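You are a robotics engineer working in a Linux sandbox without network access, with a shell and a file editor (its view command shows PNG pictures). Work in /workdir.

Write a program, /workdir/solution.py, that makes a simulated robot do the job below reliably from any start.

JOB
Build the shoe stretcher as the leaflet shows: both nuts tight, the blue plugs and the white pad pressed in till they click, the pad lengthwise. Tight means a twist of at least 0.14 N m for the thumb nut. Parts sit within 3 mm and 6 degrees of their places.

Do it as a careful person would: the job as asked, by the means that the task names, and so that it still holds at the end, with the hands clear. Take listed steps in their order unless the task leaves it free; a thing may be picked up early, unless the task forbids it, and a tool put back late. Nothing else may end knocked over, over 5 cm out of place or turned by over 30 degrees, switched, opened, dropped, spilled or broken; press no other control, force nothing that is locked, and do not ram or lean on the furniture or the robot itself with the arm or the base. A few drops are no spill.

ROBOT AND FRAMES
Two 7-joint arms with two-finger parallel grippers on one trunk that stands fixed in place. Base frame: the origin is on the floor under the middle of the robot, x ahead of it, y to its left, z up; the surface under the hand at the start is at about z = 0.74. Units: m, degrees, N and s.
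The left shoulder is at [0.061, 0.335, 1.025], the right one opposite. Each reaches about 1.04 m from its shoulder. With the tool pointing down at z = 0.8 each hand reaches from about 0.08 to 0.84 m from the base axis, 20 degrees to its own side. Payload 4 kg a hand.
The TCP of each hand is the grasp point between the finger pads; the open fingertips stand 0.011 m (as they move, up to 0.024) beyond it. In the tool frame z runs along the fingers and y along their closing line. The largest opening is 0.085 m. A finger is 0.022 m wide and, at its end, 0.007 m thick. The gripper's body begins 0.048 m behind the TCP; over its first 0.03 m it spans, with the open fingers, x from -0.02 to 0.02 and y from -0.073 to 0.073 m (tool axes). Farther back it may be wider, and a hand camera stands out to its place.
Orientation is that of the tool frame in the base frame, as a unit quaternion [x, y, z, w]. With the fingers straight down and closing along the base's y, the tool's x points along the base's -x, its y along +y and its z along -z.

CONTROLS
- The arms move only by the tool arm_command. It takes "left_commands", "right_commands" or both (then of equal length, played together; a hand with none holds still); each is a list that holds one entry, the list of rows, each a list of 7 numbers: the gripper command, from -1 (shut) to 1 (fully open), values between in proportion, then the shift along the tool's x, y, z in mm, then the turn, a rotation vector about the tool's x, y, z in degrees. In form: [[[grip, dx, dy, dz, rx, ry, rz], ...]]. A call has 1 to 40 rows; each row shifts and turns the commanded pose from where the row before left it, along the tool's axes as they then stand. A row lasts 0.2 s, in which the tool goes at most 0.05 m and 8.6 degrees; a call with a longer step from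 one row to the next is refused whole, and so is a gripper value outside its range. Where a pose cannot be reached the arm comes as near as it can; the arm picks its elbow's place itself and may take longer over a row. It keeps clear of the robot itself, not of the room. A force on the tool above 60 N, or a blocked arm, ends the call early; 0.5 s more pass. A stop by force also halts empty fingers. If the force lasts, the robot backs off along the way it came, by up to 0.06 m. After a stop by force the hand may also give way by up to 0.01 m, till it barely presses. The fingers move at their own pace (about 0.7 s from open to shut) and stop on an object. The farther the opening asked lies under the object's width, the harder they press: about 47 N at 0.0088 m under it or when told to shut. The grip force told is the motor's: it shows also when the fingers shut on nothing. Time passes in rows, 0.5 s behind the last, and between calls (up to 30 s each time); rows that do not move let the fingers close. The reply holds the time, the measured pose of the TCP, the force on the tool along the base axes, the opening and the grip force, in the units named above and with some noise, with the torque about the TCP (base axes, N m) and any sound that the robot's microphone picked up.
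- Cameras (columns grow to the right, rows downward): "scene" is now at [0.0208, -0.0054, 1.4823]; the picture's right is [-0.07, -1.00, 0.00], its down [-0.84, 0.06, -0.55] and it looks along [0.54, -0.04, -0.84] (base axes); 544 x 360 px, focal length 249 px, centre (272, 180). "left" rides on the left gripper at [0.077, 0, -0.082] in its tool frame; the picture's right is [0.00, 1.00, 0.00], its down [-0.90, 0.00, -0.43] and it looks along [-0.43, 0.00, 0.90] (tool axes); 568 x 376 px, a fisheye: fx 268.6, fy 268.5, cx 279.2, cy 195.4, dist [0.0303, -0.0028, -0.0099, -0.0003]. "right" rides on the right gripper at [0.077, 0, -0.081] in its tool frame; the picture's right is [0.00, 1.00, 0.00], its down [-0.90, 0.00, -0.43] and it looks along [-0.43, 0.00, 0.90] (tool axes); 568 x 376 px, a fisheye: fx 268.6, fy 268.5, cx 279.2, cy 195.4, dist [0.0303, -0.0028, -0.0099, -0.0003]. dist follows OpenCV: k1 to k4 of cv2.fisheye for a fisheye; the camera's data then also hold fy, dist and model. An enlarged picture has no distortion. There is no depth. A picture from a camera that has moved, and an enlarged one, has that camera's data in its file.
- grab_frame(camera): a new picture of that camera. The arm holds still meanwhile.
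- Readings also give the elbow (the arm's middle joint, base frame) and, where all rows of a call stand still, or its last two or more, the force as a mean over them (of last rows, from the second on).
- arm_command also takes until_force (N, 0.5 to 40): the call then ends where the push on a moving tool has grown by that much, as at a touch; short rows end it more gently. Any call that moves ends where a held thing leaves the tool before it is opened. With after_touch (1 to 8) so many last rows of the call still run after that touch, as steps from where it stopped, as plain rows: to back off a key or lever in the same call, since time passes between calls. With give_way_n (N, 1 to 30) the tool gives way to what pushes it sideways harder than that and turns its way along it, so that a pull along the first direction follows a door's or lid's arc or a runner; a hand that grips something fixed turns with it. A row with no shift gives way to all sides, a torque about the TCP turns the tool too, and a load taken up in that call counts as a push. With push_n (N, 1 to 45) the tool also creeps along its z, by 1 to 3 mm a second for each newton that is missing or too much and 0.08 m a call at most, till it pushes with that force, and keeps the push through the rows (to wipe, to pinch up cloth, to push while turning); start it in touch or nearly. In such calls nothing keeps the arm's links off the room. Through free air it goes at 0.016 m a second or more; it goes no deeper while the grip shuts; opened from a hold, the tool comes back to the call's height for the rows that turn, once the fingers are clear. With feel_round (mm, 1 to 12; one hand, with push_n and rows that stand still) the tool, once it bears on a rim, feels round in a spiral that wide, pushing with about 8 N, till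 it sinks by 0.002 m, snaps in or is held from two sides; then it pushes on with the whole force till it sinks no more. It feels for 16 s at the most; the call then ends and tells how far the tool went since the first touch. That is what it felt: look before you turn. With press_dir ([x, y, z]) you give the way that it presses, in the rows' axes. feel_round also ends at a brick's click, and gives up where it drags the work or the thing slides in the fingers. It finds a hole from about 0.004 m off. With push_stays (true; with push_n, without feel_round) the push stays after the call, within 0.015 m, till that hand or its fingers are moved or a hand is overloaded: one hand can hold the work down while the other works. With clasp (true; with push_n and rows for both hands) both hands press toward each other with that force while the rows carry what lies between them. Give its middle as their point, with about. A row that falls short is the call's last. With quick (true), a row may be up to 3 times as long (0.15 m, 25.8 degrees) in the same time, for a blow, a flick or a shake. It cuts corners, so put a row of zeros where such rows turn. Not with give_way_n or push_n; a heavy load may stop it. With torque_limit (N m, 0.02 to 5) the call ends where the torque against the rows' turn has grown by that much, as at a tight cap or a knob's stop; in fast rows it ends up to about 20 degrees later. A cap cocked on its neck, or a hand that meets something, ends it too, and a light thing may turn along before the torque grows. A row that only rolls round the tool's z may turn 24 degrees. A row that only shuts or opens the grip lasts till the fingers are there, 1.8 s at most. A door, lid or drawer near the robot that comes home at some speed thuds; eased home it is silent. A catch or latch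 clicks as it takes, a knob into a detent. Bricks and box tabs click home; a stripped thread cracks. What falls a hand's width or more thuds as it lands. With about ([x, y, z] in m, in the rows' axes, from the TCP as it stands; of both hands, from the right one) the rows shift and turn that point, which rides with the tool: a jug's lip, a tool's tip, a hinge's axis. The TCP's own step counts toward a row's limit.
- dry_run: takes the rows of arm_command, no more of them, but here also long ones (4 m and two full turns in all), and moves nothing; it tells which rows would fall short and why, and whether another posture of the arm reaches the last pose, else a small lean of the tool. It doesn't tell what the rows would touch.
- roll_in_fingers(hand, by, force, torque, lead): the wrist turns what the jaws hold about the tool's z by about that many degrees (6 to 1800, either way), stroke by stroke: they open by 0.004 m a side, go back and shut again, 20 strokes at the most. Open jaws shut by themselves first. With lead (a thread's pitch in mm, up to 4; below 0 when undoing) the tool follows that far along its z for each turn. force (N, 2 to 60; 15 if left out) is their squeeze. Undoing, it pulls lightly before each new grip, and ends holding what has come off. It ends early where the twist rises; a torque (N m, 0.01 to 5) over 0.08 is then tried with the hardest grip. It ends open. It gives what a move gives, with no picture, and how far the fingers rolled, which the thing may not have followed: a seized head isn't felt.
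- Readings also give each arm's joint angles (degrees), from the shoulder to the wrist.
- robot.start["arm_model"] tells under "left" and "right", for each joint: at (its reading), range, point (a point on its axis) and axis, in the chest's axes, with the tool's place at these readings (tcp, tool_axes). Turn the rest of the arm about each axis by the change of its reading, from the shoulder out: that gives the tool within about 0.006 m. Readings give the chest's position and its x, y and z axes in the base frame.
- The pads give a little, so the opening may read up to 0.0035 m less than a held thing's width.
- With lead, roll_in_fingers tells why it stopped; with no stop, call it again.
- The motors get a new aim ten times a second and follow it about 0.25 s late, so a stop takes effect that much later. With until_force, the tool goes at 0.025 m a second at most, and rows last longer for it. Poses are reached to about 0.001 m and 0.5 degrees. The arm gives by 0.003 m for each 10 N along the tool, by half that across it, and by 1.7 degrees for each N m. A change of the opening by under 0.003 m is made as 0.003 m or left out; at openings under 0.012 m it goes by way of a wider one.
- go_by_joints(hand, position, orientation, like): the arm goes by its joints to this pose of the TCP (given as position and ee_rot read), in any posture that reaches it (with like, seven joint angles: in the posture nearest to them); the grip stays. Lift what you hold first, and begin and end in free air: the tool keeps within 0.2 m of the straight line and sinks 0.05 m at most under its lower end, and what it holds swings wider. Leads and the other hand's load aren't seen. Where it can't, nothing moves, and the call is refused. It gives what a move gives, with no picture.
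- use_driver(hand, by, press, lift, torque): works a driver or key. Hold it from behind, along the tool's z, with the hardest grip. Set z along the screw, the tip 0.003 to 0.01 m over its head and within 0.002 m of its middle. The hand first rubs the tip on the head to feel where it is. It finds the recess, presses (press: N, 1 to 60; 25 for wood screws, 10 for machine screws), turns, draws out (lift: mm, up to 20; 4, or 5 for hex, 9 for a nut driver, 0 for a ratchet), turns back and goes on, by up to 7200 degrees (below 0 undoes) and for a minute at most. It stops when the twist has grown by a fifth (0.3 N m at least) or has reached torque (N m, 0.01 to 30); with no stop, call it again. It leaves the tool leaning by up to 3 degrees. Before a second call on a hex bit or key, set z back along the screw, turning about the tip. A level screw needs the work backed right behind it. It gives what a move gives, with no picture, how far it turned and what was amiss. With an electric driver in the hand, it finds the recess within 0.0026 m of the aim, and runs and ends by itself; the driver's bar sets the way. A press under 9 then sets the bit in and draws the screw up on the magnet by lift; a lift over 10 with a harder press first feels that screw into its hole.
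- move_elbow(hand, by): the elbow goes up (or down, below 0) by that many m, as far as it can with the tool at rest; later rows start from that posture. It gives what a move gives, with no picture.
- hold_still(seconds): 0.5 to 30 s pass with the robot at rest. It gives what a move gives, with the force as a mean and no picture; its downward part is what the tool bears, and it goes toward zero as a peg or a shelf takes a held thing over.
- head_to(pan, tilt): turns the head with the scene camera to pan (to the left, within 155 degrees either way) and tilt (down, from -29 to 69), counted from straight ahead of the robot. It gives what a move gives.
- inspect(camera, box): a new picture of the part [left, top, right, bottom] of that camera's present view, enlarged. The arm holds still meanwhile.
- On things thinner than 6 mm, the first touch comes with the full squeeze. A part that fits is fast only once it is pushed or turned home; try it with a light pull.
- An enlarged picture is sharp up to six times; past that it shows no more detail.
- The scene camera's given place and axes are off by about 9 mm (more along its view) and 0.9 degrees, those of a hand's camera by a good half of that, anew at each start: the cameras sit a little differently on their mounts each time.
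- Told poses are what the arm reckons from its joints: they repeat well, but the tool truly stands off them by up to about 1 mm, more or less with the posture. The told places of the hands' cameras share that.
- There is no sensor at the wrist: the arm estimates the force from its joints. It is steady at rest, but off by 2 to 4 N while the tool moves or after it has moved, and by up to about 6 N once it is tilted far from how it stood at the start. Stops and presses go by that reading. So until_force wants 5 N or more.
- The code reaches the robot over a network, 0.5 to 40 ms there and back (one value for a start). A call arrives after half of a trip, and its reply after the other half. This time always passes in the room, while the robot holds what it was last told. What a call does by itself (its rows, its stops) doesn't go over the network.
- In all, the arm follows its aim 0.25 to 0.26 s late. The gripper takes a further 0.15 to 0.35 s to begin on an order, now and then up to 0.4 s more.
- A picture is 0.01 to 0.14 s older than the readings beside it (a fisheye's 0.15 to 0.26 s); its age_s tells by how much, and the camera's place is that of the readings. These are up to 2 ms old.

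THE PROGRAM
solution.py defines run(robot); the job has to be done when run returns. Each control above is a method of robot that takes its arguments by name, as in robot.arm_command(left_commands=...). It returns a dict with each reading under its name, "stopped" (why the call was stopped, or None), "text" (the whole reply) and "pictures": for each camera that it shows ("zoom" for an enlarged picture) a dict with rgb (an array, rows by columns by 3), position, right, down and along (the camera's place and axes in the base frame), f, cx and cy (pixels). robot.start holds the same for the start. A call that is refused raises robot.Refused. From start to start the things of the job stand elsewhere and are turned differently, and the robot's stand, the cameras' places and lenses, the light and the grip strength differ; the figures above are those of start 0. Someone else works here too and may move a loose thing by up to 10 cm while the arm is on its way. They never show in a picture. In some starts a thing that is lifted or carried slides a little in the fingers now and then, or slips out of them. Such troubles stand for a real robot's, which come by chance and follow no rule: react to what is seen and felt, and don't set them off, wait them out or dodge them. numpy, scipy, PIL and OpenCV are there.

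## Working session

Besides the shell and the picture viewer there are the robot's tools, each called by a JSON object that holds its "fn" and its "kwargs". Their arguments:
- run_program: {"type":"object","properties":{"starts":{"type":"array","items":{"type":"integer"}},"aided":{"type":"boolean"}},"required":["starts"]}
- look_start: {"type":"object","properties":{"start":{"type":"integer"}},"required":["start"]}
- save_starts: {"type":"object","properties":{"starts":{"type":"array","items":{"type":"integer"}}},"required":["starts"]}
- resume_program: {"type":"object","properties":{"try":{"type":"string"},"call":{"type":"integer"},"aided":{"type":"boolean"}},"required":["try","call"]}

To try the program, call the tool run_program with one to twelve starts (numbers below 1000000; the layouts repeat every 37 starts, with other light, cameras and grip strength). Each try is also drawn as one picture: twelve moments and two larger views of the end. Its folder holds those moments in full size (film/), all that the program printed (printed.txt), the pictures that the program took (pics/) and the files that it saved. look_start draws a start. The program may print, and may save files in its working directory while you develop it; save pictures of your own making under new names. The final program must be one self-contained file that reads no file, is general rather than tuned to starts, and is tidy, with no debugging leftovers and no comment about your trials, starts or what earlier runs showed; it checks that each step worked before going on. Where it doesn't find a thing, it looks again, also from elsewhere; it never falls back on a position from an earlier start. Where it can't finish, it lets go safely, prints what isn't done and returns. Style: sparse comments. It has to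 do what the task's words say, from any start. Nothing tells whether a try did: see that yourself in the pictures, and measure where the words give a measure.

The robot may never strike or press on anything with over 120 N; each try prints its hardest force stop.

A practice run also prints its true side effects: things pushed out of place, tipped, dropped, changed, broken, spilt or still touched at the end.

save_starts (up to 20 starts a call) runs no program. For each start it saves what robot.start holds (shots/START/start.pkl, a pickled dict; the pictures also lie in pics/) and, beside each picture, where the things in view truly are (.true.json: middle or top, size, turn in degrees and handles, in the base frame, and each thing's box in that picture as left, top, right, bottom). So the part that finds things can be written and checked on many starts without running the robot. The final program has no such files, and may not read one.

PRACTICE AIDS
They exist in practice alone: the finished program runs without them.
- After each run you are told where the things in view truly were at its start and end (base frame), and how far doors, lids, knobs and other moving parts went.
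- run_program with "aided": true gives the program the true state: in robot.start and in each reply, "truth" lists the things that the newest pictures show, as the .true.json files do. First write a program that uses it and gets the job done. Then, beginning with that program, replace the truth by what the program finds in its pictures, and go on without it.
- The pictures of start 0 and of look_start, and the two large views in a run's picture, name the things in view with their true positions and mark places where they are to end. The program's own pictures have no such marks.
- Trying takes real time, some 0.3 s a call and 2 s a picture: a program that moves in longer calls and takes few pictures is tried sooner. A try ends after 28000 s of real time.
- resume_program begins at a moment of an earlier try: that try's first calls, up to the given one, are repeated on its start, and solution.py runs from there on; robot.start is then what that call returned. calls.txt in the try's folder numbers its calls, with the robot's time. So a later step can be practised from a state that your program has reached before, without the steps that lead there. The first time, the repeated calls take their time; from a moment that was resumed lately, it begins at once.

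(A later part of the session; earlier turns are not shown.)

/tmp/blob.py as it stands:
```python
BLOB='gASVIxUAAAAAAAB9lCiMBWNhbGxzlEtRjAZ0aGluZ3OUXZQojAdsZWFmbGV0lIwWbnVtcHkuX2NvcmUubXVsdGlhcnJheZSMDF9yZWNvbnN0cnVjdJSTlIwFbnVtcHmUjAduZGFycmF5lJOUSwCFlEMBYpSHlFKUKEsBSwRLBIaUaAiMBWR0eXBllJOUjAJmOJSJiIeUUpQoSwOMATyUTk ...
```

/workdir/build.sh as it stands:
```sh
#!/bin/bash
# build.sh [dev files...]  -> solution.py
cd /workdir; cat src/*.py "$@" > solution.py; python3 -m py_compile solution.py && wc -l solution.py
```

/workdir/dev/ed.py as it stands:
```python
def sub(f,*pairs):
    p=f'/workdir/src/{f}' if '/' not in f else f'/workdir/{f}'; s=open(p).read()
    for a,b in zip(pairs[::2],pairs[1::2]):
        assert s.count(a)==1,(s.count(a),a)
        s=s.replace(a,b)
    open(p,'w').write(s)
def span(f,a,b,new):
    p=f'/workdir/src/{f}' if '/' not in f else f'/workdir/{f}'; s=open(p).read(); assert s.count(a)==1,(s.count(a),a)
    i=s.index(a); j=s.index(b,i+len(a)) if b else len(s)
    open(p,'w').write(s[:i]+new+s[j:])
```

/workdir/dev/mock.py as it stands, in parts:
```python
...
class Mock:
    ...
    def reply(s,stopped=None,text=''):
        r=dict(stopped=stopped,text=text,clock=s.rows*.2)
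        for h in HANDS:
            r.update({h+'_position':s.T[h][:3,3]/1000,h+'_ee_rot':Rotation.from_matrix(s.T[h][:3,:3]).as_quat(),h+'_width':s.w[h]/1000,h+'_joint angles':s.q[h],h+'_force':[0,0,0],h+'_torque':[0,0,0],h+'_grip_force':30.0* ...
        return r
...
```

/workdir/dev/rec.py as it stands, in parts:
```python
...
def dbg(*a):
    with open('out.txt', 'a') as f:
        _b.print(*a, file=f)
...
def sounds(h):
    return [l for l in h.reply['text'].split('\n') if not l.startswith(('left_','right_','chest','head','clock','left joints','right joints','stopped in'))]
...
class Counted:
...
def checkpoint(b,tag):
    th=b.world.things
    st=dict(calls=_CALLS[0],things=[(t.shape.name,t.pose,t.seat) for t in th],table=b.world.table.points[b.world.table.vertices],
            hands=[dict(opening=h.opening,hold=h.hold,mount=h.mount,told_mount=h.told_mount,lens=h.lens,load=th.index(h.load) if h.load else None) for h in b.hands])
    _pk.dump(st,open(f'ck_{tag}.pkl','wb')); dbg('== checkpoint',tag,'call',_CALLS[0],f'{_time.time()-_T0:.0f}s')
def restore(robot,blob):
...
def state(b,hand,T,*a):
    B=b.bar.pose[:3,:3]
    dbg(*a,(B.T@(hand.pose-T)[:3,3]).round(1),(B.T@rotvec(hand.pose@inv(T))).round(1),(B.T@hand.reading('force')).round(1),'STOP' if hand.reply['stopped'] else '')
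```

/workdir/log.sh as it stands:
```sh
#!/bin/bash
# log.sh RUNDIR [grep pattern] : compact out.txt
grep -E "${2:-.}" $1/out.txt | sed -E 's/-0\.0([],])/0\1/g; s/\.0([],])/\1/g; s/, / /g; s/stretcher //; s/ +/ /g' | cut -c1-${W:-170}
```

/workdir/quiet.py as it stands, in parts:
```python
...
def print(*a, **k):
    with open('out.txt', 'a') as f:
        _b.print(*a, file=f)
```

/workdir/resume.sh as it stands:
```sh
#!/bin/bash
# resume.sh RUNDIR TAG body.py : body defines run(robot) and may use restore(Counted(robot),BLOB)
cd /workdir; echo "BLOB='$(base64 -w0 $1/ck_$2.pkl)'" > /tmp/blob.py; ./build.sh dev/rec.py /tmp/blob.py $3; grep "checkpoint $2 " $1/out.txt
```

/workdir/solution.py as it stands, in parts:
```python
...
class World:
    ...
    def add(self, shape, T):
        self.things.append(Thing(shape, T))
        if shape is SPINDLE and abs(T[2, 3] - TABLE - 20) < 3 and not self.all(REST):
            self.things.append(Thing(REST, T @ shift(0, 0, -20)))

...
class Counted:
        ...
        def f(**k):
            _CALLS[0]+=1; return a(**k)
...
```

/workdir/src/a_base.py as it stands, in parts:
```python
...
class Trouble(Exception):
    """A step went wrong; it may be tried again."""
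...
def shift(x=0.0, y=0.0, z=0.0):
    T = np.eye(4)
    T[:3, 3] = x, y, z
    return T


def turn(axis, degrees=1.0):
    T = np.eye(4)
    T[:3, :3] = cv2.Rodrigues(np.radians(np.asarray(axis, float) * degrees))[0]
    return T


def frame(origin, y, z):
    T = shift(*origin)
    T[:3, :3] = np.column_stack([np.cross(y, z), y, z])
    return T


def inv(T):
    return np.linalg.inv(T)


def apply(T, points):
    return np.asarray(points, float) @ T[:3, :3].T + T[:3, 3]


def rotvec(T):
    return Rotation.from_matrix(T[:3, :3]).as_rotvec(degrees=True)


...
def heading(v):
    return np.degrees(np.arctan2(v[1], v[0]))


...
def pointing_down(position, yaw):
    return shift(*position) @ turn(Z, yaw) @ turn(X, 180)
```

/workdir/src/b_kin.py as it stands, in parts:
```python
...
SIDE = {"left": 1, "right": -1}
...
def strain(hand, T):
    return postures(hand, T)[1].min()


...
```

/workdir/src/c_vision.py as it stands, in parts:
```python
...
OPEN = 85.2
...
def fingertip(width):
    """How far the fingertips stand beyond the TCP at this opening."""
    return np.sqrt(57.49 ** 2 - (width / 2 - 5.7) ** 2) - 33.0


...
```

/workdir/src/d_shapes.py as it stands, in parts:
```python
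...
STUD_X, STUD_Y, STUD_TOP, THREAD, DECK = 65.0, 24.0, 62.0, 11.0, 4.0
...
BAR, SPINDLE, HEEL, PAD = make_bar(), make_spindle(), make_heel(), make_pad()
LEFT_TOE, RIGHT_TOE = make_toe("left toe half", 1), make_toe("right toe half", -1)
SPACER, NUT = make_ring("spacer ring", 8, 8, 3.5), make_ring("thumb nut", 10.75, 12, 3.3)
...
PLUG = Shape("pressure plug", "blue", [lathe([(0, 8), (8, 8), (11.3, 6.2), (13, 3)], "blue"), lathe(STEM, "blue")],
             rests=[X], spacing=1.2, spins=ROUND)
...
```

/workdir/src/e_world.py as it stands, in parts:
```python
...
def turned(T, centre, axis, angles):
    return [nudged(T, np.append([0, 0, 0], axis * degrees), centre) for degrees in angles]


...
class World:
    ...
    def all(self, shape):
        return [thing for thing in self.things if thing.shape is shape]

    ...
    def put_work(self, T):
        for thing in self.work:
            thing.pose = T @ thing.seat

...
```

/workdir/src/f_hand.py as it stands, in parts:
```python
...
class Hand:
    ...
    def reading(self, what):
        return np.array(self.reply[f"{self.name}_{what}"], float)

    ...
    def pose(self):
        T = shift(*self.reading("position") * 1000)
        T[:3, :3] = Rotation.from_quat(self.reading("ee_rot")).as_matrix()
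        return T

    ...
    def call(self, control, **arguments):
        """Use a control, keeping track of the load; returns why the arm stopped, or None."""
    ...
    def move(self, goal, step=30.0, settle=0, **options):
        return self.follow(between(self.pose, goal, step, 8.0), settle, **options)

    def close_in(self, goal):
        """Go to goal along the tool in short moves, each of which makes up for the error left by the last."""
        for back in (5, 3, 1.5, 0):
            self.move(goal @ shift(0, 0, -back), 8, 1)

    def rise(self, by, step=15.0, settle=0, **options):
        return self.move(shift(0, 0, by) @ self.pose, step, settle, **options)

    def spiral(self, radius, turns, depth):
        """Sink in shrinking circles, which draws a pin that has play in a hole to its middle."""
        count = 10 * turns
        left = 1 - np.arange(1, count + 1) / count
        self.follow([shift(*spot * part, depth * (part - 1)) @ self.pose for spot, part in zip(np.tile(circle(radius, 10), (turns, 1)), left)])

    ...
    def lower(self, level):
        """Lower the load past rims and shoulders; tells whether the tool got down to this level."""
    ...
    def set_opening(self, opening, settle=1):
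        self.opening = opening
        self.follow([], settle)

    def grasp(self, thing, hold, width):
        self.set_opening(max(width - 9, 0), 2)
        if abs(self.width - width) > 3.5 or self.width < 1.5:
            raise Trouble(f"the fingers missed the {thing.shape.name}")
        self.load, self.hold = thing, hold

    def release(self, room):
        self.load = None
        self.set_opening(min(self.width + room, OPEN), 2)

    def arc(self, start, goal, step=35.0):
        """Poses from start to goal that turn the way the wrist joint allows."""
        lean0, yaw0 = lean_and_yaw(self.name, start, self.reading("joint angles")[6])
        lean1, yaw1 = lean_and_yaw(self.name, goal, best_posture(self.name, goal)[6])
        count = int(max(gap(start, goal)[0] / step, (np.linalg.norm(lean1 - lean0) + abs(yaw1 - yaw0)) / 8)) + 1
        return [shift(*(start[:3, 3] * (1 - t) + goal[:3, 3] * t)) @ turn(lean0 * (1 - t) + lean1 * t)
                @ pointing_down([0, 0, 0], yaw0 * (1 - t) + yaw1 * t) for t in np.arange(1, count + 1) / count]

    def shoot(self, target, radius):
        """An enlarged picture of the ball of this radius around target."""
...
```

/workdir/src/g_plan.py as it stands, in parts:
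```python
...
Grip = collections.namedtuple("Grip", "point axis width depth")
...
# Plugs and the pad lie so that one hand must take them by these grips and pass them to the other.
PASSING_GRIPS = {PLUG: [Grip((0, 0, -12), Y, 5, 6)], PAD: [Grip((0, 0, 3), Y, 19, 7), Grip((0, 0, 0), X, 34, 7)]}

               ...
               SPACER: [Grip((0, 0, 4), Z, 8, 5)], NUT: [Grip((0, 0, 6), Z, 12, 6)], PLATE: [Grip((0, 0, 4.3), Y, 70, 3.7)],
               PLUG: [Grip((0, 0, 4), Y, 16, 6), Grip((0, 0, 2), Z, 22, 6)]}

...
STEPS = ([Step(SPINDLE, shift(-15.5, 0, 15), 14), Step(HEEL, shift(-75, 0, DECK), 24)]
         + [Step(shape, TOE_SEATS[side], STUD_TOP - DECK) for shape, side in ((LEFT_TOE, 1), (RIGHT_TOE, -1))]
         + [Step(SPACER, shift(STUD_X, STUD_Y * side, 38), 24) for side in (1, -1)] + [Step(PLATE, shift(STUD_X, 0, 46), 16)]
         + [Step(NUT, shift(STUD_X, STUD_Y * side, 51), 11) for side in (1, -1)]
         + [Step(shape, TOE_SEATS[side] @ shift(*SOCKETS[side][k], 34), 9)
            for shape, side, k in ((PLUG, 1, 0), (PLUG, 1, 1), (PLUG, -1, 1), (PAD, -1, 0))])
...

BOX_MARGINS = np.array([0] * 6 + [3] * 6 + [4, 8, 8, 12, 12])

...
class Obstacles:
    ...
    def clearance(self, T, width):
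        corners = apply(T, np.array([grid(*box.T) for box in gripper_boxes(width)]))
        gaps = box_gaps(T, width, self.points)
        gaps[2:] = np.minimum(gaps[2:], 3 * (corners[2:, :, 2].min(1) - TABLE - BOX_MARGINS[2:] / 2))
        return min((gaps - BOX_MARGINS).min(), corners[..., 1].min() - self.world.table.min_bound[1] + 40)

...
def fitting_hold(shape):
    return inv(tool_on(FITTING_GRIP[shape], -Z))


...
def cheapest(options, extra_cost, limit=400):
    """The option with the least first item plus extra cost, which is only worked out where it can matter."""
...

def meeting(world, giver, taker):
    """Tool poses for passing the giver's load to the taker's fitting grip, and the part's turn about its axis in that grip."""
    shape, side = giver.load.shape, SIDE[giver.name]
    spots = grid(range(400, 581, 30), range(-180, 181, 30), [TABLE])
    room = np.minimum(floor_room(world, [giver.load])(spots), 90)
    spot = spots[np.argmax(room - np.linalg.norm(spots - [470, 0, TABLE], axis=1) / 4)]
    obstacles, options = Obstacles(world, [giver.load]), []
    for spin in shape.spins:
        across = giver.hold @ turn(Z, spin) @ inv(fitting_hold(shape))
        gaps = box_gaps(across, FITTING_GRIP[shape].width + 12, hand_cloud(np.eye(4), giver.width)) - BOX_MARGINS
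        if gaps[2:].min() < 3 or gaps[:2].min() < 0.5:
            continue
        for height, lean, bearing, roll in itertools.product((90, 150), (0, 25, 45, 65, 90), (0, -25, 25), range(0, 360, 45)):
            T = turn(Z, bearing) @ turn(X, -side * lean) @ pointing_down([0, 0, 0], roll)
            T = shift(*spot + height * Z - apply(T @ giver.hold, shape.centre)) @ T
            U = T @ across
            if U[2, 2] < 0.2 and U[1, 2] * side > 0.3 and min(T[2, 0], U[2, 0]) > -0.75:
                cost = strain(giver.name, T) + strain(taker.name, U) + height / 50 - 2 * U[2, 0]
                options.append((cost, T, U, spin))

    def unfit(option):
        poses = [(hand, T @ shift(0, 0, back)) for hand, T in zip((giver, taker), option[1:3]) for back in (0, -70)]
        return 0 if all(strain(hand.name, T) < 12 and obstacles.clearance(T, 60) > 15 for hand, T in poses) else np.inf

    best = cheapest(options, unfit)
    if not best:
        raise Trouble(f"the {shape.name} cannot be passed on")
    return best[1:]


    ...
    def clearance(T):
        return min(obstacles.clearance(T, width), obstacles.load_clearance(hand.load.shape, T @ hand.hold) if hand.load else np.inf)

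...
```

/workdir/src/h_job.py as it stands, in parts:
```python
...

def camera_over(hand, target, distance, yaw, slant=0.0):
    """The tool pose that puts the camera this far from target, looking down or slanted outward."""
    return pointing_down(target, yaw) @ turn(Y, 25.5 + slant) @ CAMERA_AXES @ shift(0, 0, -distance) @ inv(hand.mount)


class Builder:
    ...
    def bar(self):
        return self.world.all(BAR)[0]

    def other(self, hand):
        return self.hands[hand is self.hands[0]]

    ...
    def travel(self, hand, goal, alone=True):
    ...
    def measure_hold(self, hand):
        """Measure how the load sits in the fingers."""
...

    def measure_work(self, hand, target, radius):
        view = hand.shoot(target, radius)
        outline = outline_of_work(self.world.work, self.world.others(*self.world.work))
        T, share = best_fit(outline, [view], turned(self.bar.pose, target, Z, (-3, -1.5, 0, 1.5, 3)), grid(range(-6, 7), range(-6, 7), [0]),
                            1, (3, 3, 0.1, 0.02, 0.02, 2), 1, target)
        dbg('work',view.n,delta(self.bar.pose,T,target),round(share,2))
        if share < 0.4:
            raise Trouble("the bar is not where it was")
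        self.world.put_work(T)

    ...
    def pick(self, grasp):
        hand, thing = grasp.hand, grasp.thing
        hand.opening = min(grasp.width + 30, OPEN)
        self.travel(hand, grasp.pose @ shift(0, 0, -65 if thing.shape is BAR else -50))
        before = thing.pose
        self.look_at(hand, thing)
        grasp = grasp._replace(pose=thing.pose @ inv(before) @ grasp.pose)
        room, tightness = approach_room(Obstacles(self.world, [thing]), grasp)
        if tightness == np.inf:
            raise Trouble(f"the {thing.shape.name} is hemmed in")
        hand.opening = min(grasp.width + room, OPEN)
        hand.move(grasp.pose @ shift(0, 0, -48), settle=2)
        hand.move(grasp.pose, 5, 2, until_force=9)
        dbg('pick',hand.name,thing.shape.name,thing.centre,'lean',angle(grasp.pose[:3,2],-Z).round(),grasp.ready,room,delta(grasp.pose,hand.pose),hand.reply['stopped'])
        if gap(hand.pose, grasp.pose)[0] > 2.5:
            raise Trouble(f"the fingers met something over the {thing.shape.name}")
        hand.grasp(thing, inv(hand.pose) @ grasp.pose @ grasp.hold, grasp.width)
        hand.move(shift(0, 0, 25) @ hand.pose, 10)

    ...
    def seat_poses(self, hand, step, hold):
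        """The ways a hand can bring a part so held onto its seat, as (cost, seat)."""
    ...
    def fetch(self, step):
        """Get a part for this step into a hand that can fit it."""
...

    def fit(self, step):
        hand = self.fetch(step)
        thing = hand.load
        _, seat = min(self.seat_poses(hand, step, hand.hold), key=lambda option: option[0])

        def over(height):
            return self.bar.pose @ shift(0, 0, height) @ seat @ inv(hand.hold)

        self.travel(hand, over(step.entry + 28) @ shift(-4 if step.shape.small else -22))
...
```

```bash
cd /workdir && R=$(ls -d runs/* | tail -1); echo $R; W=1200 ./log.sh $R | grep -v "travel\|confirm\|^pick\|  spiral"; tail -4 $R/printed.txt
```

```text
runs/024_start0
hold left toe half 2 kept [-0.4 1 0 0 0 0.5] 0.97 slid [-0.4 1 -0.2 0.1 -0.1 0.5] 0.97
work 3 [-0.2 1.3 0 0 0 0.4] 1.0
aimed [ 0.3 0.1 59.9] [ 0. 0.3 -0.2] [ 0.9 -0.7 -0.9] 
 spiral [ 0.7 -0. 1.2] [-0.2 0.1 -0.2] [ 1.3 -0.8 -0.7] 
 spiral [ 0.8 -0. -0.4] [-0.2 0.1 -0.2] [ 0.6 -0.3 -1.4] 
 spiral [ 1.1 -0.1 0. ] [-0.1 0.2 -0.2] [-0.1 -0.1 0.4] 
 lowered -2.3 [-0.9 -1.3 -0.4] []
seated [1. 0.5 3.7] [-0.2 0.1 -0.2] [ 0.9 -1.3 -0.4] 
== checkpoint 3 call 101 72s
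hold right toe half 5 kept [-0.4 -0.9 0 0 0 0.2] 0.94 slid [-0.4 -0.9 0 -0.1 -0.1 0.2] 0.94
work 6 [-0.6 0 0 0 0 -0.6] 0.96
aimed [ 0.3 0.2 60. ] [ 0.1 -0.3 -0.2] [ 0.8 0.1 -1.6] 
 spiral [-0.1 0.6 -1. ] [ 0.1 -0.3 -0.2] [ 1.3 -0.6 -1.2] 
 spiral [ 0.4 0.7 -0.3] [ 0.1 -0.3 -0.2] [ 1.4 0.3 -0.7] 
 spiral [0.7 1.1 0.1] [ 0.1 -0.3 -0.2] [-0.2 0.5 0.4] 
 lowered -1.8 [ 0.7 -0.2 0.2] []
seated [0.1 0.5 4.2] [ 0.1 -0.3 -0.2] [0.4 0.6 0.2] 
== checkpoint 4 call 120 142s
hold spacer ring 8 kept [-1.3 -0.6 0 0 0 0.1] 0.97 slid [-2.1 -0.6 1 0 -1.9 0.4] 0.99
work 9 [1.3 -0.7 0 0 0 0.4] 0.77
aimed [ 0.6 -0.3 25.7] [0. 0. 0.1] [1.4 0.7 0.9] 
 spiral [0.2 0.1 0.8] [0. 0. 0.1] [0.7 0.8 1.3] 
 spiral [ 0.2 0.2 -0.3] [-0.1 0. 0.1] [1.2 1.2 1.5] 
 spiral [ 0.6 -0.4 0.2] [-0.3 0.1 0.1] [1.1 1.1 0.8] 
 lowered -1.0 [ 1.2 -1.2 4.7] []
seated [ 0.4 -0.3 -1. ] [-0.2 0.1 0.1] [1.5 0.7 4.7] 
== checkpoint 5 call 140 205s
hold spacer ring 11 kept [-0.4 -0.5 0 0 0 0] 1.0 slid [-0.3 -0.5 -0.1 0 0 0] 1.0
work 12 [-0.1 -0.6 0 0 0 -0.2] 0.79
aimed [ 0.6 1. 26.4] [-0. 0.3 0.4] [1.3 0.5 1.7] 
 spiral [ 0.2 0.9 -1. ] [-0. 0.3 0.4] [0.9 0.5 1.9] 
 spiral [ 1.1 0.8 -0.5] [-0.1 0.2 0.4] [ 1.6 -0.3 1.6] 
 spiral [ 0.2 1.4 -0. ] [0. 0.2 0.4] [ 1.9 -0.4 2.6] 
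 lowered -0.0 [0.4 0.1 6. ] []
seated [ 1.1 1.2 -0. ] [-0.1 0.2 0.4] [0. 0.4 6. ] 
== checkpoint 6 call 160 272s
hold link plate 14 kept [0.5 -0.1 0 0 0 -0.5] 0.98 slid [-0.4 -0.1 1 0.1 1.6 -0.5] 0.98
hold link plate 16 kept [0.7 -0.4 0 0 0 -0.1] 0.98 slid [0.8 -0.4 0.1 0 0.5 0] 1.0
work 17 [1 -1.5 0 0 0 0.1] 0.94
aimed [-0.5 -0. 18.4] [-0.2 0. -0. ] [1.6 2. 1.1] 
 spiral [ 0.1 0.1 -0.9] [-0.2 0.2 -0. ] [1.2 0.5 0.8] 
 spiral [ 0.7 -0.2 -0.1] [-0.2 0. -0. ] [-0.1 0.4 0.3] 
 spiral [0.5 0.6 0.1] [-0.2 0.2 -0. ] [1.2 1.8 1. ] 
 lowered -0.1 [ 1.6 -0.3 5.4] []
seated [ 0.6 0.6 -0.1] [-0. -0.1 0.1] [0.8 1.4 5.4] 
== checkpoint 7 call 190 352s
hold thumb nut 19 kept [-0.5 -0.5 0 0 0 0] 0.8 slid [-2.6 -0.6 2.2 0 -3.3 0.4] 0.84
work 20 [0.6 -0.4 0 0 0 1] 0.73
aimed [ 0.5 0.2 13.6] [-0.4 0.2 0.2] [-0.4 0.8 0.5] 
spiral [] [-0.4 0.4 9.9] [-0.4 0.2 0.2] [0.1 1.2 2.7] 
touch [] [-0.4 -0.4 5.7] [-0.1 0.3 0.2] [0.7 0.5 3.8] STOP
== checkpoint nut call 205 408s
roll None ['fingers rolled: 1030.0' 'strokes: 6'] 31.2 520.0 ['stopped' 'text' 'clock' 'left_position' 'left_ee_rot' 'left_force' 'left_mean force' 'left_torque' 'left_width' 'left_grip_force' 'left_joint angles' 'left_elbow' 'right_position' 'right_ee_rot' 'right_force' 'right_mean force' 'right_torque' 'right_width' 'right_grip_force' 'right_joint angles' 'right_elbow' 'chest position' 'chest axes' 'head pan tilt' 'fingers rolled' 'strokes' 'pictures'] [ 0.1 -1.3 1.8] [ 0.8 0.4 49.4] [1.9 1.2 1.7] 
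roll None ['fingers rolled: 926.0' 'strokes: 7'] 31.2 601.2 ['stopped' 'text' 'clock' 'left_position' 'left_ee_rot' 'left_force' 'left_mean force' 'left_torque' 'left_width' 'left_grip_force' 'left_joint angles' 'left_elbow' 'right_position' 'right_ee_rot' 'right_force' 'right_mean force' 'right_torque' 'right_width' 'right_grip_force' 'right_joint angles' 'right_elbow' 'chest position' 'chest axes' 'head pan tilt' 'fingers rolled' 'strokes' 'pictures'] [ 0.2 -1. -1.1] [ 0.7 -0. 23. ] [1.2 0.6 2.3] 
```

```bash
cd /workdir
cat > dev/e6.py <<'EOF'
def run(robot):
    b=restore(Counted(robot),BLOB); hand=[h for h in b.hands if h.load][0]; nut=hand.load; hand.load=None; z0=hand.pose[2,3]
    for i in range(4):
        hand.call('roll_in_fingers',hand=hand.name,by=1800,force=15,torque=0.19,lead=1)
        dbg(round(hand.pose[2,3]-z0,1),hand.reply['stopped'],[l for l in hand.reply['text'].split('\n') if l.split(':')[0] not in hand.reply or 'roll' in l or 'strokes' in l or 'torque' in l],hand.reply['clock'])
        if i==0: dbg(repr(hand.reply['text'][:300]),repr(hand.reply['text'][-300:]))
    nut.seat=STEPS[7].seat; b.world.put_work(b.bar.pose); hand.opening=hand.width; hand.rise(50); checkpoint(b,8)
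    rng=np.random.default_rng(0); P=hand.pose
    for gain in (1,1,1,.5,.5,.5,0,0,0):
        G=shift(*rng.uniform(-10,10,2),10)@P; hand.move(shift(0,0,30)@G,settle=3); out=[]
        hand.move(shift(0,0,8)@G,8,1); out.append((hand.pose-G)[:2,3].round(1).tolist())
        for k in range(5):
            e=(hand.pose-G)[:3,3]; hand.move(shift(-gain*e[0],-gain*e[1],-1.5*(gain>0))@hand.pose,8,1); out.append((hand.pose-G)[:2,3].round(1).tolist())
        dbg(gain,out)
EOF
./resume.sh runs/024_start0 nut dev/e6.py
```

```text
1472 solution.py
== checkpoint nut call 205 408s
```

{"fn": "resume_program", "kwargs": {"try": "024_start0", "call": 205}}

```text
start 0: the program ran to its end; ended at 706 s after 68 calls; force stops 0; side effects: none; picture: runs/025_start0/film.png
truly, at the start (base frame, m): stretcher bar middle [0.427, 0.01, 0.771], turned -33.0 degrees; stretcher spindle middle [0.616, 0.0, 0.76], turned -90.0 degrees; left toe half middle [0.661, -0.275, 0.757], turned -86.0 degrees; right toe half middle [0.499, -0.352, 0.757], turned -93.0 degrees; heel block middle [0.822, 0.349, 0.763], turned 174.0 degrees; link plate middle [0.769, 0.158, 0.742], turned 4.0 degrees; spacer ring middle [0.72, 0.289, 0.744], turned -63.0 degrees; spacer ring middle [0.406, 0.332, 0.744], turned -111.0 degrees; thumb nut middle [0.402, 0.406, 0.746], turned 115.0 degrees; thumb nut middle [0.56, 0.142, 0.746], turned 176.0 degrees; pressure plug middle [0.777, -0.454, 0.748], turned -48.0 degrees; pressure plug middle [0.572, -0.223, 0.748], turned -42.0 degrees; pressure plug middle [0.565, -0.364, 0.748], turned -120.0 degrees; instep pad middle [0.761, -0.145, 0.752], turned -87.0 degrees
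truly, at the end (base frame, m): stretcher bar middle [0.426, 0.075, 0.771], turned -78.0 degrees; stretcher spindle middle [0.424, 0.089, 0.755], turned -78.0 degrees; left toe half middle [0.482, -0.047, 0.761], turned -77.0 degrees; right toe half middle [0.426, -0.059, 0.761], turned -78.0 degrees; heel block middle [0.41, 0.151, 0.767], turned -78.0 degrees; link plate middle [0.441, 0.011, 0.788], turned -78.0 degrees; spacer ring middle [0.417, 0.006, 0.782], turned 113.0 degrees; thumb nut middle [0.402, 0.406, 0.746], turned 115.0 degrees; thumb nut middle [0.464, 0.017, 0.797], turned 72.0 degrees; pressure plug middle [0.777, -0.454, 0.748], turned -48.0 degrees; pressure plug middle [0.572, -0.223, 0.748], turned -42.0 degrees; pressure plug middle [0.565, -0.364, 0.748], turned -120.0 degrees; instep pad middle [0.761, -0.145, 0.752], turned -87.0 degrees
```

```bash
cd /workdir && R=$(ls -d runs/* | tail -1); echo $R; W=1200 ./log.sh $R ; tail -4 $R/printed.txt; tail -75 $R/calls.txt | grep roll
```

```text
runs/025_start0
-2.9 None ['left_torque: [-0.01 0 -0.04]' 'right_torque: [0.28 0.18 0.01]' 'fingers rolled: 1030.0' 'strokes: 6'] 520.5
'clock: 520.5\nleft_position: [0.4651 0.0171 0.8195]\nleft_ee_rot: [0.171 0.985 0.005 -0.003]\nleft_force: [0.4 -0.7 1.4]\nleft_mean force: [0.34 -0.77 1.37]\nleft_torque: [-0.01 0 -0.04]\nleft_width: 0.0312\nleft_grip_force: 0.1\nleft_joint angles: [14.5 49.4 -41.1 88.9 37 56.7 132.7]\nl' '_width: 0.044\nright_grip_force: 0.0\nright_joint angles: [50.9 -15.5 74 114.6 5.4 46.3 22.9]\nright_elbow: [0.001 -0.419 1.432]\nchest position: [0 0.0001 1.0247]\nchest axes: [[1 0 0] [0 1 0] [0 0 1]]\nhead pan tilt: [-4 57]\nfingers rolled: 1030.0\nstrokes: 6'
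-3.3 None ['left_torque: [-0.06 0.17 -0.03]' 'right_torque: [0.38 0.11 0.01]' 'fingers rolled: 940.0' 'strokes: 6'] 592.7
-3.1 the twist at the wrist rose to the torque asked for ['left_torque: [-0.1 0.18 0.04]' 'right_torque: [0.24 0.19 0.02]' 'fingers rolled: 193.0' 'strokes: 4' 'stopped: the twist at the wrist rose to the torque asked for'] 628.2
-3.1 the twist at the wrist rose to the torque asked for ['left_torque: [-0.1 0.13 -0.02]' 'right_torque: [0.24 0.22 0.04]' 'fingers rolled: 1.0' 'strokes: 2' 'stopped: the twist at the wrist rose to the torque asked for'] 639.9
== checkpoint 8 call 210 775s
1 [[0.6 0.1] [-0.4 -0.3] [0.7 -0.5] [-0.4 0.6] [-0.3 -0.2] [0.8 -0.2]]
1 [[-0.5 0.1] [0.5 0] [0.3 0.2] [-0.7 -0.1] [0.6 -0.2] [-0.3 1]]
1 [[-0.7 -0.4] [0.6 -0.3] [0.1 0.9] [0 -0.5] [-0.6 -0.5] [-0.5 0.5]]
0.5 [[0.4 -0.5] [0.4 0.5] [0.2 -0.6] [0.1 -0.6] [0.1 0.3] [0 0.2]]
0.5 [[-0.4 -0.2] [0 0.1] [0.2 -0.3] [0 -0.4] [0.3 -0.2] [0.1 -0.3]]
0.5 [[-0.1 -0.2] [-0.3 -0.7] [-0.2 0.5] [-0.3 0.2] [0.2 -0.1] [0.1 0.2]]
0 [[-0.6 0] [-0.4 -0.1] [-0.4 0] [-0.4 0] [-0.4 0] [-0.4 0]]
0 [[-0.3 -0.3] [0 -0.3] [0 -0.3] [0 -0.3] [0 -0.3] [0 -0.3]]
0 [[-0.2 0.1] [-0.2 0.1] [-0.2 0.1] [-0.2 0.1] [-0.2 0.1] [-0.2 0.1]]
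206 520.5 s roll_in_fingers
207 592.7 s roll_in_fingers
208 628.2 s roll_in_fingers
209 639.9 s roll_in_fingers
```

```bash
cd /workdir
python3 - <<'EOF'
exec(open('/workdir/dev/ed.py').read())
span('f_hand.py','    def close_in','    def rise','''    def close_in(self, goal):
        """Go to goal along the tool in short moves, which average out the arm's play."""
        for count, back in enumerate((6, 4, 2, 0), 1):
            T = goal @ shift(0, 0, -back)
            self.move(T @ shift(*(inv(T) @ self.pose)[:2, 3] * (1 - 1 / count)), 8, 1)

''')
sub('h_job.py','hand.grasp(thing, inv(hand.pose) @ grasp.pose @ grasp.hold, grasp.width)','hand.grasp(thing, shift(*(inv(hand.pose) @ grasp.pose)[:3, 3] * [1, 0, 1]) @ grasp.hold, grasp.width)')
EOF
cat > dev/e6.py <<'EOF'
def run(robot):
    b=restore(Counted(robot),BLOB); hand=b.hands[0]
    b.world.put_work(at(426,75,-78))
    hand,over=b.fit(STEPS[8]); nut=hand.load; hand.load=None
    for i in range(5):
        stop=hand.call('roll_in_fingers',hand=hand.name,by=1800,force=15,torque=0.07,lead=1); state(b,hand,over(0),stop,sounds(hand),hand.reading('joint angles')[6])
        if stop: break
    nut.seat=STEPS[8].seat; b.world.put_work(b.bar.pose); hand.opening=hand.width; checkpoint(b,'snug')
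    hand.set_opening(10,2); hand.rise(-5,2,2); state(b,hand,over(0),hand.reading('torque'))
    P=hand.pose; out=[]
    for k in range(30):
        hand.move(hand.pose@turn(Z,4),settle=1); out.append((round(rotvec(inv(P)@hand.pose)[2]),float(hand.reading('torque')[2]),*sounds(hand)))
        if k%6==5: dbg(out,hand.reading('force')); out=[]; b.measure_work(hand,apply(b.bar.pose,[65,0,30]),70)
    hand.release(8); hand.rise(50)
EOF
./resume.sh runs/025_start0 8 dev/e6.py
```

```text
1473 solution.py
== checkpoint 8 call 210 775s
```

{"fn": "resume_program", "kwargs": {"try": "025_start0", "call": 210}}

```text
start 0: the program crashed; ended at 641 s after 0 calls; force stops 0; side effects: none; picture: runs/026_start0/film.png
truly, at the start (base frame, m): stretcher bar middle [0.427, 0.01, 0.771], turned -33.0 degrees; stretcher spindle middle [0.616, 0.0, 0.76], turned -90.0 degrees; left toe half middle [0.661, -0.275, 0.757], turned -86.0 degrees; right toe half middle [0.499, -0.352, 0.757], turned -93.0 degrees; heel block middle [0.822, 0.349, 0.763], turned 174.0 degrees; link plate middle [0.769, 0.158, 0.742], turned 4.0 degrees; spacer ring middle [0.72, 0.289, 0.744], turned -63.0 degrees; spacer ring middle [0.406, 0.332, 0.744], turned -111.0 degrees; thumb nut middle [0.402, 0.406, 0.746], turned 115.0 degrees; thumb nut middle [0.56, 0.142, 0.746], turned 176.0 degrees; pressure plug middle [0.777, -0.454, 0.748], turned -48.0 degrees; pressure plug middle [0.572, -0.223, 0.748], turned -42.0 degrees; pressure plug middle [0.565, -0.364, 0.748], turned -120.0 degrees; instep pad middle [0.761, -0.145, 0.752], turned -87.0 degrees
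truly, at the end (base frame, m): stretcher bar middle [0.426, 0.075, 0.771], turned -78.0 degrees; stretcher spindle middle [0.424, 0.089, 0.755], turned -78.0 degrees; left toe half middle [0.482, -0.047, 0.761], turned -77.0 degrees; right toe half middle [0.426, -0.059, 0.761], turned -78.0 degrees; heel block middle [0.41, 0.151, 0.767], turned -78.0 degrees; link plate middle [0.441, 0.011, 0.788], turned -78.0 degrees; spacer ring middle [0.463, 0.017, 0.782], turned -171.0 degrees; spacer ring middle [0.417, 0.006, 0.782], turned 113.0 degrees; thumb nut middle [0.402, 0.406, 0.746], turned 115.0 degrees; thumb nut middle [0.464, 0.017, 0.797], turned 72.0 degrees; pressure plug middle [0.777, -0.454, 0.748], turned -48.0 degrees; pressure plug middle [0.572, -0.223, 0.748], turned -42.0 degrees; pressure plug middle [0.565, -0.364, 0.748], turned -120.0 degrees; instep pad middle [0.761, -0.145, 0.752], turned -87.0 degrees
Traceback (most recent call last):
  File "solution.py", line 1462, in run
    b.world.put_work(at(426,75,-78))
                     ^^
NameError: name 'at' is not defined
```

```bash
cd /workdir && R=$(ls -d runs/* | tail -1); echo $R; W=400 ./log.sh $R | grep -v travel; tail -4 $R/printed.txt
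```

```text
runs/026_start0
  File "solution.py", line 1462, in run
    b.world.put_work(at(426,75,-78))
                     ^^
NameError: name 'at' is not definedgrep: runs/026_start0/out.txt: No such file or directory
```

```bash
cd /workdir && cat > dev/lint.py <<'EOF'
import ast,builtins,symtable,sys
src=open('/workdir/solution.py').read(); top=symtable.symtable(src,'s','exec')
known={s.get_name() for s in top.get_symbols() if s.is_assigned() or s.is_imported() or s.is_namespace()}|set(dir(builtins))
used=set()
def walk(t):
    for s in t.get_symbols():
        if s.is_global() and s.is_referenced():
            used.add(s.get_name())
            if s.get_name() not in known: print('UNDEFINED',s.get_name(),'in',t.get_name())
    for c in t.get_children(): walk(c)
walk(top)
if len(sys.argv)>1:
    tree=ast.parse(src); attrs={n.attr for n in ast.walk(tree) if isinstance(n,ast.Attribute) and isinstance(n.ctx,ast.Load)}
    print('unused',sorted(known-set(dir(builtins))-used),[f.name for c in tree.body if isinstance(c,ast.ClassDef) for f in c.body if isinstance(f,ast.FunctionDef) and f.name not in attrs and f.name[0]!='_'])
EOF
echo 'python3 dev/lint.py' >> build.sh
sed -i 's/at(426,75,-78)/shift(426,75,TABLE)@turn(Z,-78)/' dev/e6.py; ./resume.sh runs/025_start0 8 dev/e6.py
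```

```text
1473 solution.py
== checkpoint 8 call 210 775s
```

{"fn": "resume_program", "kwargs": {"try": "025_start0", "call": 210}}

```text
start 0: the program crashed; ended at 899 s after 49 calls; force stops 0; side effects: st nut0 is still touched; picture: runs/027_start0/film.png
truly, at the start (base frame, m): stretcher bar middle [0.427, 0.01, 0.771], turned -33.0 degrees; stretcher spindle middle [0.616, 0.0, 0.76], turned -90.0 degrees; left toe half middle [0.661, -0.275, 0.757], turned -86.0 degrees; right toe half middle [0.499, -0.352, 0.757], turned -93.0 degrees; heel block middle [0.822, 0.349, 0.763], turned 174.0 degrees; link plate middle [0.769, 0.158, 0.742], turned 4.0 degrees; spacer ring middle [0.72, 0.289, 0.744], turned -63.0 degrees; spacer ring middle [0.406, 0.332, 0.744], turned -111.0 degrees; thumb nut middle [0.402, 0.406, 0.746], turned 115.0 degrees; thumb nut middle [0.56, 0.142, 0.746], turned 176.0 degrees; pressure plug middle [0.777, -0.454, 0.748], turned -48.0 degrees; pressure plug middle [0.572, -0.223, 0.748], turned -42.0 degrees; pressure plug middle [0.565, -0.364, 0.748], turned -120.0 degrees; instep pad middle [0.761, -0.145, 0.752], turned -87.0 degrees
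truly, at the end (base frame, m): stretcher bar middle [0.475, 0.048, 0.771], turned -123.0 degrees; stretcher spindle middle [0.483, 0.06, 0.755], turned -123.0 degrees; left toe half middle [0.427, -0.077, 0.761], turned -122.0 degrees; right toe half middle [0.379, -0.046, 0.761], turned -124.0 degrees; heel block middle [0.518, 0.113, 0.767], turned -123.0 degrees; link plate middle [0.439, -0.007, 0.788], turned -123.0 degrees; spacer ring middle [0.419, 0.006, 0.782], turned 68.0 degrees; thumb nut middle [0.419, 0.007, 0.797], turned -109.0 degrees; thumb nut middle [0.459, -0.019, 0.797], turned 27.0 degrees; pressure plug middle [0.777, -0.454, 0.748], turned -48.0 degrees; pressure plug middle [0.572, -0.223, 0.748], turned -42.0 degrees; pressure plug middle [0.565, -0.364, 0.748], turned -120.0 degrees; instep pad middle [0.761, -0.145, 0.752], turned -87.0 degrees
Traceback (most recent call last):
  File "solution.py", line 1472, in run
    if k%6==5: dbg(out,hand.reading('force')); out=[]; b.measure_work(hand,apply(b.bar.pose,[65,0,30]),70)
                                                       ~~~~~~~~~~~~~~^^^^^^^^^^^^^^^^^^^^^^^^^^^^^^^^^^^^^
  File "solution.py", line 1244, in measure_work
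    raise Trouble("the bar is not where it was")
<run_path>.Trouble: the bar is not where it was
```

```bash
cd /workdir && R=$(ls -d runs/* | tail -1); echo $R; W=400 ./log.sh $R | grep -v travel; tail -4 $R/printed.txt
```

```text
runs/027_start0
confirm thumb nut 1 [-0.5 0.3 0 0 0 0] 0.96
pick left thumb nut [401.05 405.04 746.01] lean 0.0 True 14 [-0.5 -0.8 -0.2 -0.1 -0.1 0.2] None
hold thumb nut 2 kept [0.3 0 0 0 0 -0.5] 0.82 slid [-3.1 -0.1 3.7 0 -4.8 0.2] 0.94
work 3 [1 -0.8 0 0 0 1.1] 0.79
aimed [ 0.1 0. 13. ] [ 0.4 0. -0.3] [1.5 0.3 1.1] 
spiral [] [-0.1 0.2 11.5] [ 0.4 0. -0.3] [0.7 0.1 6.7] 
touch [] [-0.6 -0.1 11. ] [ 0.3 0.2 -0.3] [0.5 0.3 1.8] STOP
None ['fingers rolled: 1030.0' 'strokes: 6'] 128.9 [-1.2 0.6 9.7] [-0.6 -0.8 49.8] [0.9 1.4 1.4] 
None ['fingers rolled: 940.0' 'strokes: 6'] 165.1 [-1.8 1.5 7. ] [-1.2 -0.8 9.6] [1.1 0.5 1.4] 
the twist at the wrist rose to the torque asked for ['fingers rolled: 476.0' 'strokes: 5' 'stopped: the twist at the wrist rose to the torque asked for'] 65.7 [-1.7 1.7 5.8] [ -2. 0.4 128.2] [1.4 0.7 1.9] STOP
== checkpoint snug call 229 386s
[ 0.17 0.21 -0.04] [-1.7 1.7 5.8] [ -2.1 0.3 128.2] [-0.8 -0.5 11. ] 
[(4 -0.01) (8 -0.12) (12 -0.04) (16 0.01) (19 0.06) (24 0.19)] [-1.1 0. 8.7]
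work 4 [0.4 1.1 0 0 0 -1.1] 0.85
[(28 0.31) (31 0.24) (35 0.31) (39 0.35) (43 0.32) (48 0.22)] [-1.1 2.3 10.4]
work 5 [0.5 -1.4 0 0 0 -3.1] 0.93
[(52 0.42) (56 0.16) (59 0.12) (63 0.12) (68 0.2) (71 0.06)] [ 0.6 -0.4 10.6]
work 6 [1.5 -0.7 0 0 0 -1.5] 0.48
[(76 0.15) (80 -0.02) (83 0.01) (87 0.13) (91 0.23) (96 0.14)] [0.6 2. 8. ]
work 7 [0.3 1 0 0 0 1.6] 0.32
                                                       ~~~~~~~~~~~~~~^^^^^^^^^^^^^^^^^^^^^^^^^^^^^^^^^^^^^
  File "solution.py", line 1244, in measure_work
    raise Trouble("the bar is not where it was")
<run_path>.Trouble: the bar is not where it was
```

```bash
cd /workdir && cat > dev/e6.py <<'EOF'
def run(robot):
    b=restore(Counted(robot),BLOB); hand,R=b.hands; B=b.bar.pose[:3,:3]
    P=hand.pose; out=[]
    for k in range(20):
        hand.move(hand.pose@turn(Z,4),settle=1); out.append(float(hand.reading('torque')[2]))
    dbg('air',out); hand.move(shift(0,0,-5)@P,settle=2)
    hand.set_opening(10,2); hand.rise(-9,2,2)
    for d in (6,-12,12,-6):
        hand.move(shift(*B[:,0]*d)@hand.pose,1.5,2); dbg('drag',d,(B.T@hand.reading('force')).round(1))
    hand.release(10); hand.move(shift(0,0,-5)@P,settle=2); checkpoint(b,'snug')
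    R.opening=OPEN
    opts=[(strain('right',T),T) for s in (1,-1) for lean in (25,35,45) for T in [b.bar.pose@frame((192,0,20),Y*s,apply(turn(Y,lean),-Z))@shift(0,0,-10)]]
    T=min(opts,key=lambda o:o[0]+100*(B[:,0]@o[1][:3,0]<0))[1]; dbg([o[0] for o in opts],B.T@T[:3,2])
    b.travel(R,shift(0,0,40)@T,alone=False); R.move(T,5,1,until_force=8); R.set_opening(62,2); dbg(R.width)
    for tq in (.14,.2,.3,.4,.5,.65,.8,1.0):
        stop=hand.call('roll_in_fingers',hand=hand.name,by=120,force=15,torque=tq,lead=1); dbg(tq,stop,sounds(hand)[:-1 if stop else None],R.reading('force'))
        hand.shoot(apply(hand.pose,[0,0,15]),20)
EOF
./resume.sh runs/027_start0 snug dev/e6.py
```

```text
1476 solution.py
== checkpoint snug call 229 386s
```

{"fn": "resume_program", "kwargs": {"try": "027_start0", "call": 229}}

```text
start 0: the program ran to its end; ended at 1025 s after 48 calls; force stops 0; side effects: st left is still touched; st link is still touched; picture: runs/028_start0/film.png
truly, at the start (base frame, m): stretcher bar middle [0.427, 0.01, 0.771], turned -33.0 degrees; stretcher spindle middle [0.616, 0.0, 0.76], turned -90.0 degrees; left toe half middle [0.661, -0.275, 0.757], turned -86.0 degrees; right toe half middle [0.499, -0.352, 0.757], turned -93.0 degrees; heel block middle [0.822, 0.349, 0.763], turned 174.0 degrees; link plate middle [0.769, 0.158, 0.742], turned 4.0 degrees; spacer ring middle [0.72, 0.289, 0.744], turned -63.0 degrees; spacer ring middle [0.406, 0.332, 0.744], turned -111.0 degrees; thumb nut middle [0.402, 0.406, 0.746], turned 115.0 degrees; thumb nut middle [0.56, 0.142, 0.746], turned 176.0 degrees; pressure plug middle [0.777, -0.454, 0.748], turned -48.0 degrees; pressure plug middle [0.572, -0.223, 0.748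], turned -42.0 degrees; pressure plug middle [0.565, -0.364, 0.748], turned -120.0 degrees; instep pad middle [0.761, -0.145, 0.752], turned -87.0 degrees
truly, at the end (base frame, m): stretcher bar middle [0.46, 0.093, 0.771], turned -88.0 degrees; stretcher spindle middle [0.459, 0.109, 0.755], turned -88.0 degrees; left toe half middle [0.49, -0.037, 0.761], turned -90.0 degrees; right toe half middle [0.437, -0.038, 0.761], turned -87.0 degrees; heel block middle [0.457, 0.172, 0.767], turned -89.0 degrees; link plate middle [0.462, 0.028, 0.788], turned -88.0 degrees; spacer ring middle [0.485, 0.029, 0.782], turned 178.0 degrees; spacer ring middle [0.438, 0.027, 0.782], turned 103.0 degrees; thumb nut middle [0.437, 0.028, 0.797], turned -170.0 degrees; thumb nut middle [0.485, 0.029, 0.797], turned 65.0 degrees; pressure plug middle [0.572, -0.223, 0.748], turned -42.0 degrees; instep pad middle [0.761, -0.145, 0.752], turned -87.0 degrees
```

```bash
cd /workdir && R=$(ls -d runs/* | tail -1); echo $R; W=400 ./log.sh $R | grep -v travel; tail -4 $R/printed.txt
```

```text
runs/028_start0
air [-0.06 -0.06 -0.07 -0.01 -0.03 -0.11 -0.05 -0.07 0.09 -0.07 0.06 0.05 0 -0.07 -0.09 0.04 0.05 -0.07 -0.1 -0.09]
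drag 6 [-9.2 -1.8 20.8]
drag -12 [ 8.1 -0.1 15.4]
drag 12 [-3.9 -1.3 17.2]
drag -6 [ 4.3 0.2 15. ]
== checkpoint snug call 258 452s
[np.float64(0.0) np.float64(0.0) np.float64(0.0003763733015416538) np.float64(0.0) np.float64(0.0) np.float64(0.0)] [-0.42 -0. -0.91]
67.7
0.14 the twist at the wrist rose to the torque asked for ['fingers rolled: 13.0' 'strokes: 2'] [ 4.3 -4.5 6.2]
0.2 the twist at the wrist rose to the torque asked for ['fingers rolled: 28.0' 'strokes: 2'] [ 4.3 -4.5 6.2]
0.3 the twist at the wrist rose to the torque asked for ['fingers rolled: 2.0' 'strokes: 2'] [ 4.3 -4.5 6.2]
0.4 the twist at the wrist rose to the torque asked for ['fingers rolled: 41.0' 'strokes: 2'] [ 4.3 -4.5 6.2]
0.5 the twist at the wrist rose to the torque asked for ['fingers rolled: 62.0' 'strokes: 2'] [ 4.3 -4.5 6.2]
0.65 the grip shut on nothing ['fingers rolled: 74.0' 'strokes: 2'] [ 4.3 -4.5 6.2]
0.8 the jaws are shut and hold nothing ['fingers rolled: 0.0' 'strokes: 0'] [ 4.3 -4.5 6.2]
1.0 the jaws are shut and hold nothing ['fingers rolled: 0.0' 'strokes: 0'] [ 4.3 -4.5 6.2]
```

```bash
cd /workdir
python3 - <<'EOF'
exec(open('/workdir/dev/ed.py').read())
sub('g_plan.py',', PAD: [Grip((0, 0, 3), Y, 19, 7), Grip((0, 0, 0), X, 34, 7)]}',', PAD: [Grip((0, 0, 3), Y, 19, 7)]}',
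'PLUG: [Grip((0, 0, 4), Y, 16, 6), Grip((0, 0, 2), Z, 22, 6)]}','PLUG: [Grip((0, 0, 4), Y, 16, 6), Grip((0, 0, 2), Z, 22, 6)], PAD: [Grip((0, 0, 4), X, 34, 5)]}',
'''def meeting(world''','''def steadying_pose(world, helper, seat):
    """Where the helper's open fingers can stand astride an end of the work while the nut on this seat is turned."""
    bar, options = world.all(BAR)[0].pose, []
    for (point, outward, opening), lean in itertools.product(STEADYING_PLACES, (20, 28, 36)):
        T = bar @ frame(point, -Y * outward, apply(turn(Y, lean * outward), -Z)) @ shift(0, 0, 4 - fingertip(opening))
        crossing = -(T[1, 3] - (bar @ seat)[1, 3]) * SIDE[helper.name]
        if crossing < 30:
            options.append((max(strain(helper.name, T), strain(helper.name, shift(0, 0, 70) @ T)) + crossing / 30 + abs(lean - 28) / 8, T, opening))
    obstacles = Obstacles(world, world.work)
    best = cheapest(options, lambda option: 0 if obstacles.clearance(*option[1:]) > 4 else np.inf)
    if not best:
        raise Trouble("the stretcher cannot be steadied")
    return best[1:]


def meeting(world''',
'''BOX_MARGINS =''','''# Where a hand can keep the work from turning: the place on the bar, the way outward, and the opening.
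STEADYING_PLACES = (((-72, 0, 28), -1, 61), ((192, 0, 20), 1, 76))

BOX_MARGINS =''')
span('h_job.py','    def fit(self',None,'''    def bring(self, hand, step):
        """Line the load up just over its pins; returns the tool's pose for the seated part."""
        _, seat = min(self.seat_poses(hand, step, hand.hold), key=lambda option: option[0])
        self.travel(hand, shift(0, 0, step.entry + 28) @ self.bar.pose @ seat @ inv(hand.hold) @ shift(-4 if step.shape.small else -22))
        self.measure_hold(hand)
        self.measure_work(hand, step)
        seated = self.bar.pose @ seat @ inv(hand.hold)
        hand.close_in(shift(0, 0, step.entry + 2) @ seated)
        state(self,hand,seated,'aimed')
        return seated

    def slide_on(self, hand, step, seated):
        stages = [(1.5, 3, -2.5), (2.2, 3, 1.5 - THREAD), (1, 3, -2 - THREAD)][:{SPINDLE: 0, HEEL: 1}.get(step.shape, 3)]
        for radius, turns, level in stages:
            hand.spiral(radius, turns, (hand.pose - seated)[2, 3] - step.entry - level)
        hand.lower(seated[2, 3] + (6 if step.shape in (LEFT_TOE, RIGHT_TOE) else 0))
        state(self,hand,seated,'seated')
        hand.release(5)

    def run_on(self, hand, step, seated):
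        hand.spiral(1.4, 4, 3.5)
        hand.lower(seated[2, 3] + 6)
        hand.load = None
        for by in (540, 1000, 1000, 1000, 1000):
            stopped = hand.roll(by, SNUG)
            state(self,hand,seated,'roll',stopped,sounds(hand)[:2])
            if stopped:
                break
            hand.move(pointing_down(seated[:3, 3] + 3 * Z, heading(hand.pose[:3, 0])), 3, 1, until_force=9)

    def tighten(self, hand, step):
        helper = self.other(hand)
        T, helper.opening = steadying_pose(self.world, helper, step.seat)
        self.travel(helper, shift(0, 0, 45) @ T, alone=False)
        helper.move(T, 5, 1, until_force=8)
        state(self,helper,T,'steady')
        hand.move(pointing_down((self.bar.pose @ step.seat @ inv(fitting_hold(NUT)))[:3, 3] + Z, heading(hand.pose[:3, 0])), 5, 1, until_force=9)
        for _ in range(2):
            stopped = hand.roll(240, TIGHT)
            dbg('tight',stopped,sounds(hand)[:2])
        hand.rise(50)
        helper.rise(45)

    def press_in(self, hand, step, seated):
        hand.spiral(1.4, 3, 4.5)
        for k in range(12):
            hand.rise(-1.5,1.5,1)
            state(self,hand,seated,'press',sounds(hand))
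            if sounds(hand) or hand.reading('force')[2]>45: break
        hand.release(5)

    def fit(self, step):
        hand = self.fetch(step)
        thing = hand.load
        seated = self.bring(hand, step)
        {NUT: self.run_on, PLUG: self.press_in, PAD: self.press_in}.get(step.shape, self.slide_on)(hand, step, seated)
        thing.seat = step.seat
        self.world.put_work(self.bar.pose)
        hand.rise(50, settle=2)
        self.measure_work(hand, step)
        if step.shape is NUT:
            self.tighten(hand, step)


''')
sub('h_job.py','''    def measure_work(self, hand, target, radius):
        view = hand.shoot(target, radius)''','''    def measure_work(self, hand, step):
        target = apply(self.bar.pose, step.seat[:3, 3] * [1, 0.3, 1] + step.entry * Z / 2)
        view = hand.shoot(target, 110 if step.shape is SPINDLE else 60)''',
'''def camera_over''','''SNUG, TIGHT = 0.07, 0.35


def camera_over''')
sub('f_hand.py','''    def arc(self''','''    def roll(self, by, torque):
        stopped = self.call("roll_in_fingers", hand=self.name, by=by, torque=torque, lead=1.0)
        self.opening = self.width
        return stopped

    def arc(self''')
EOF
cat > dev/e6.py <<'EOF'
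def run(robot):
    b=restore(Counted(robot),BLOB); hand,R=b.hands
    hand.rise(45,settle=2); b.measure_work(hand,STEPS[8]); b.tighten(hand,STEPS[8]); b.measure_work(hand,STEPS[8])
    for k in range(9,13):
        checkpoint(b,k); b.fit(STEPS[k])
EOF
./resume.sh runs/027_start0 snug dev/e6.py
```

```text
1524 solution.py
== checkpoint snug call 229 386s
```

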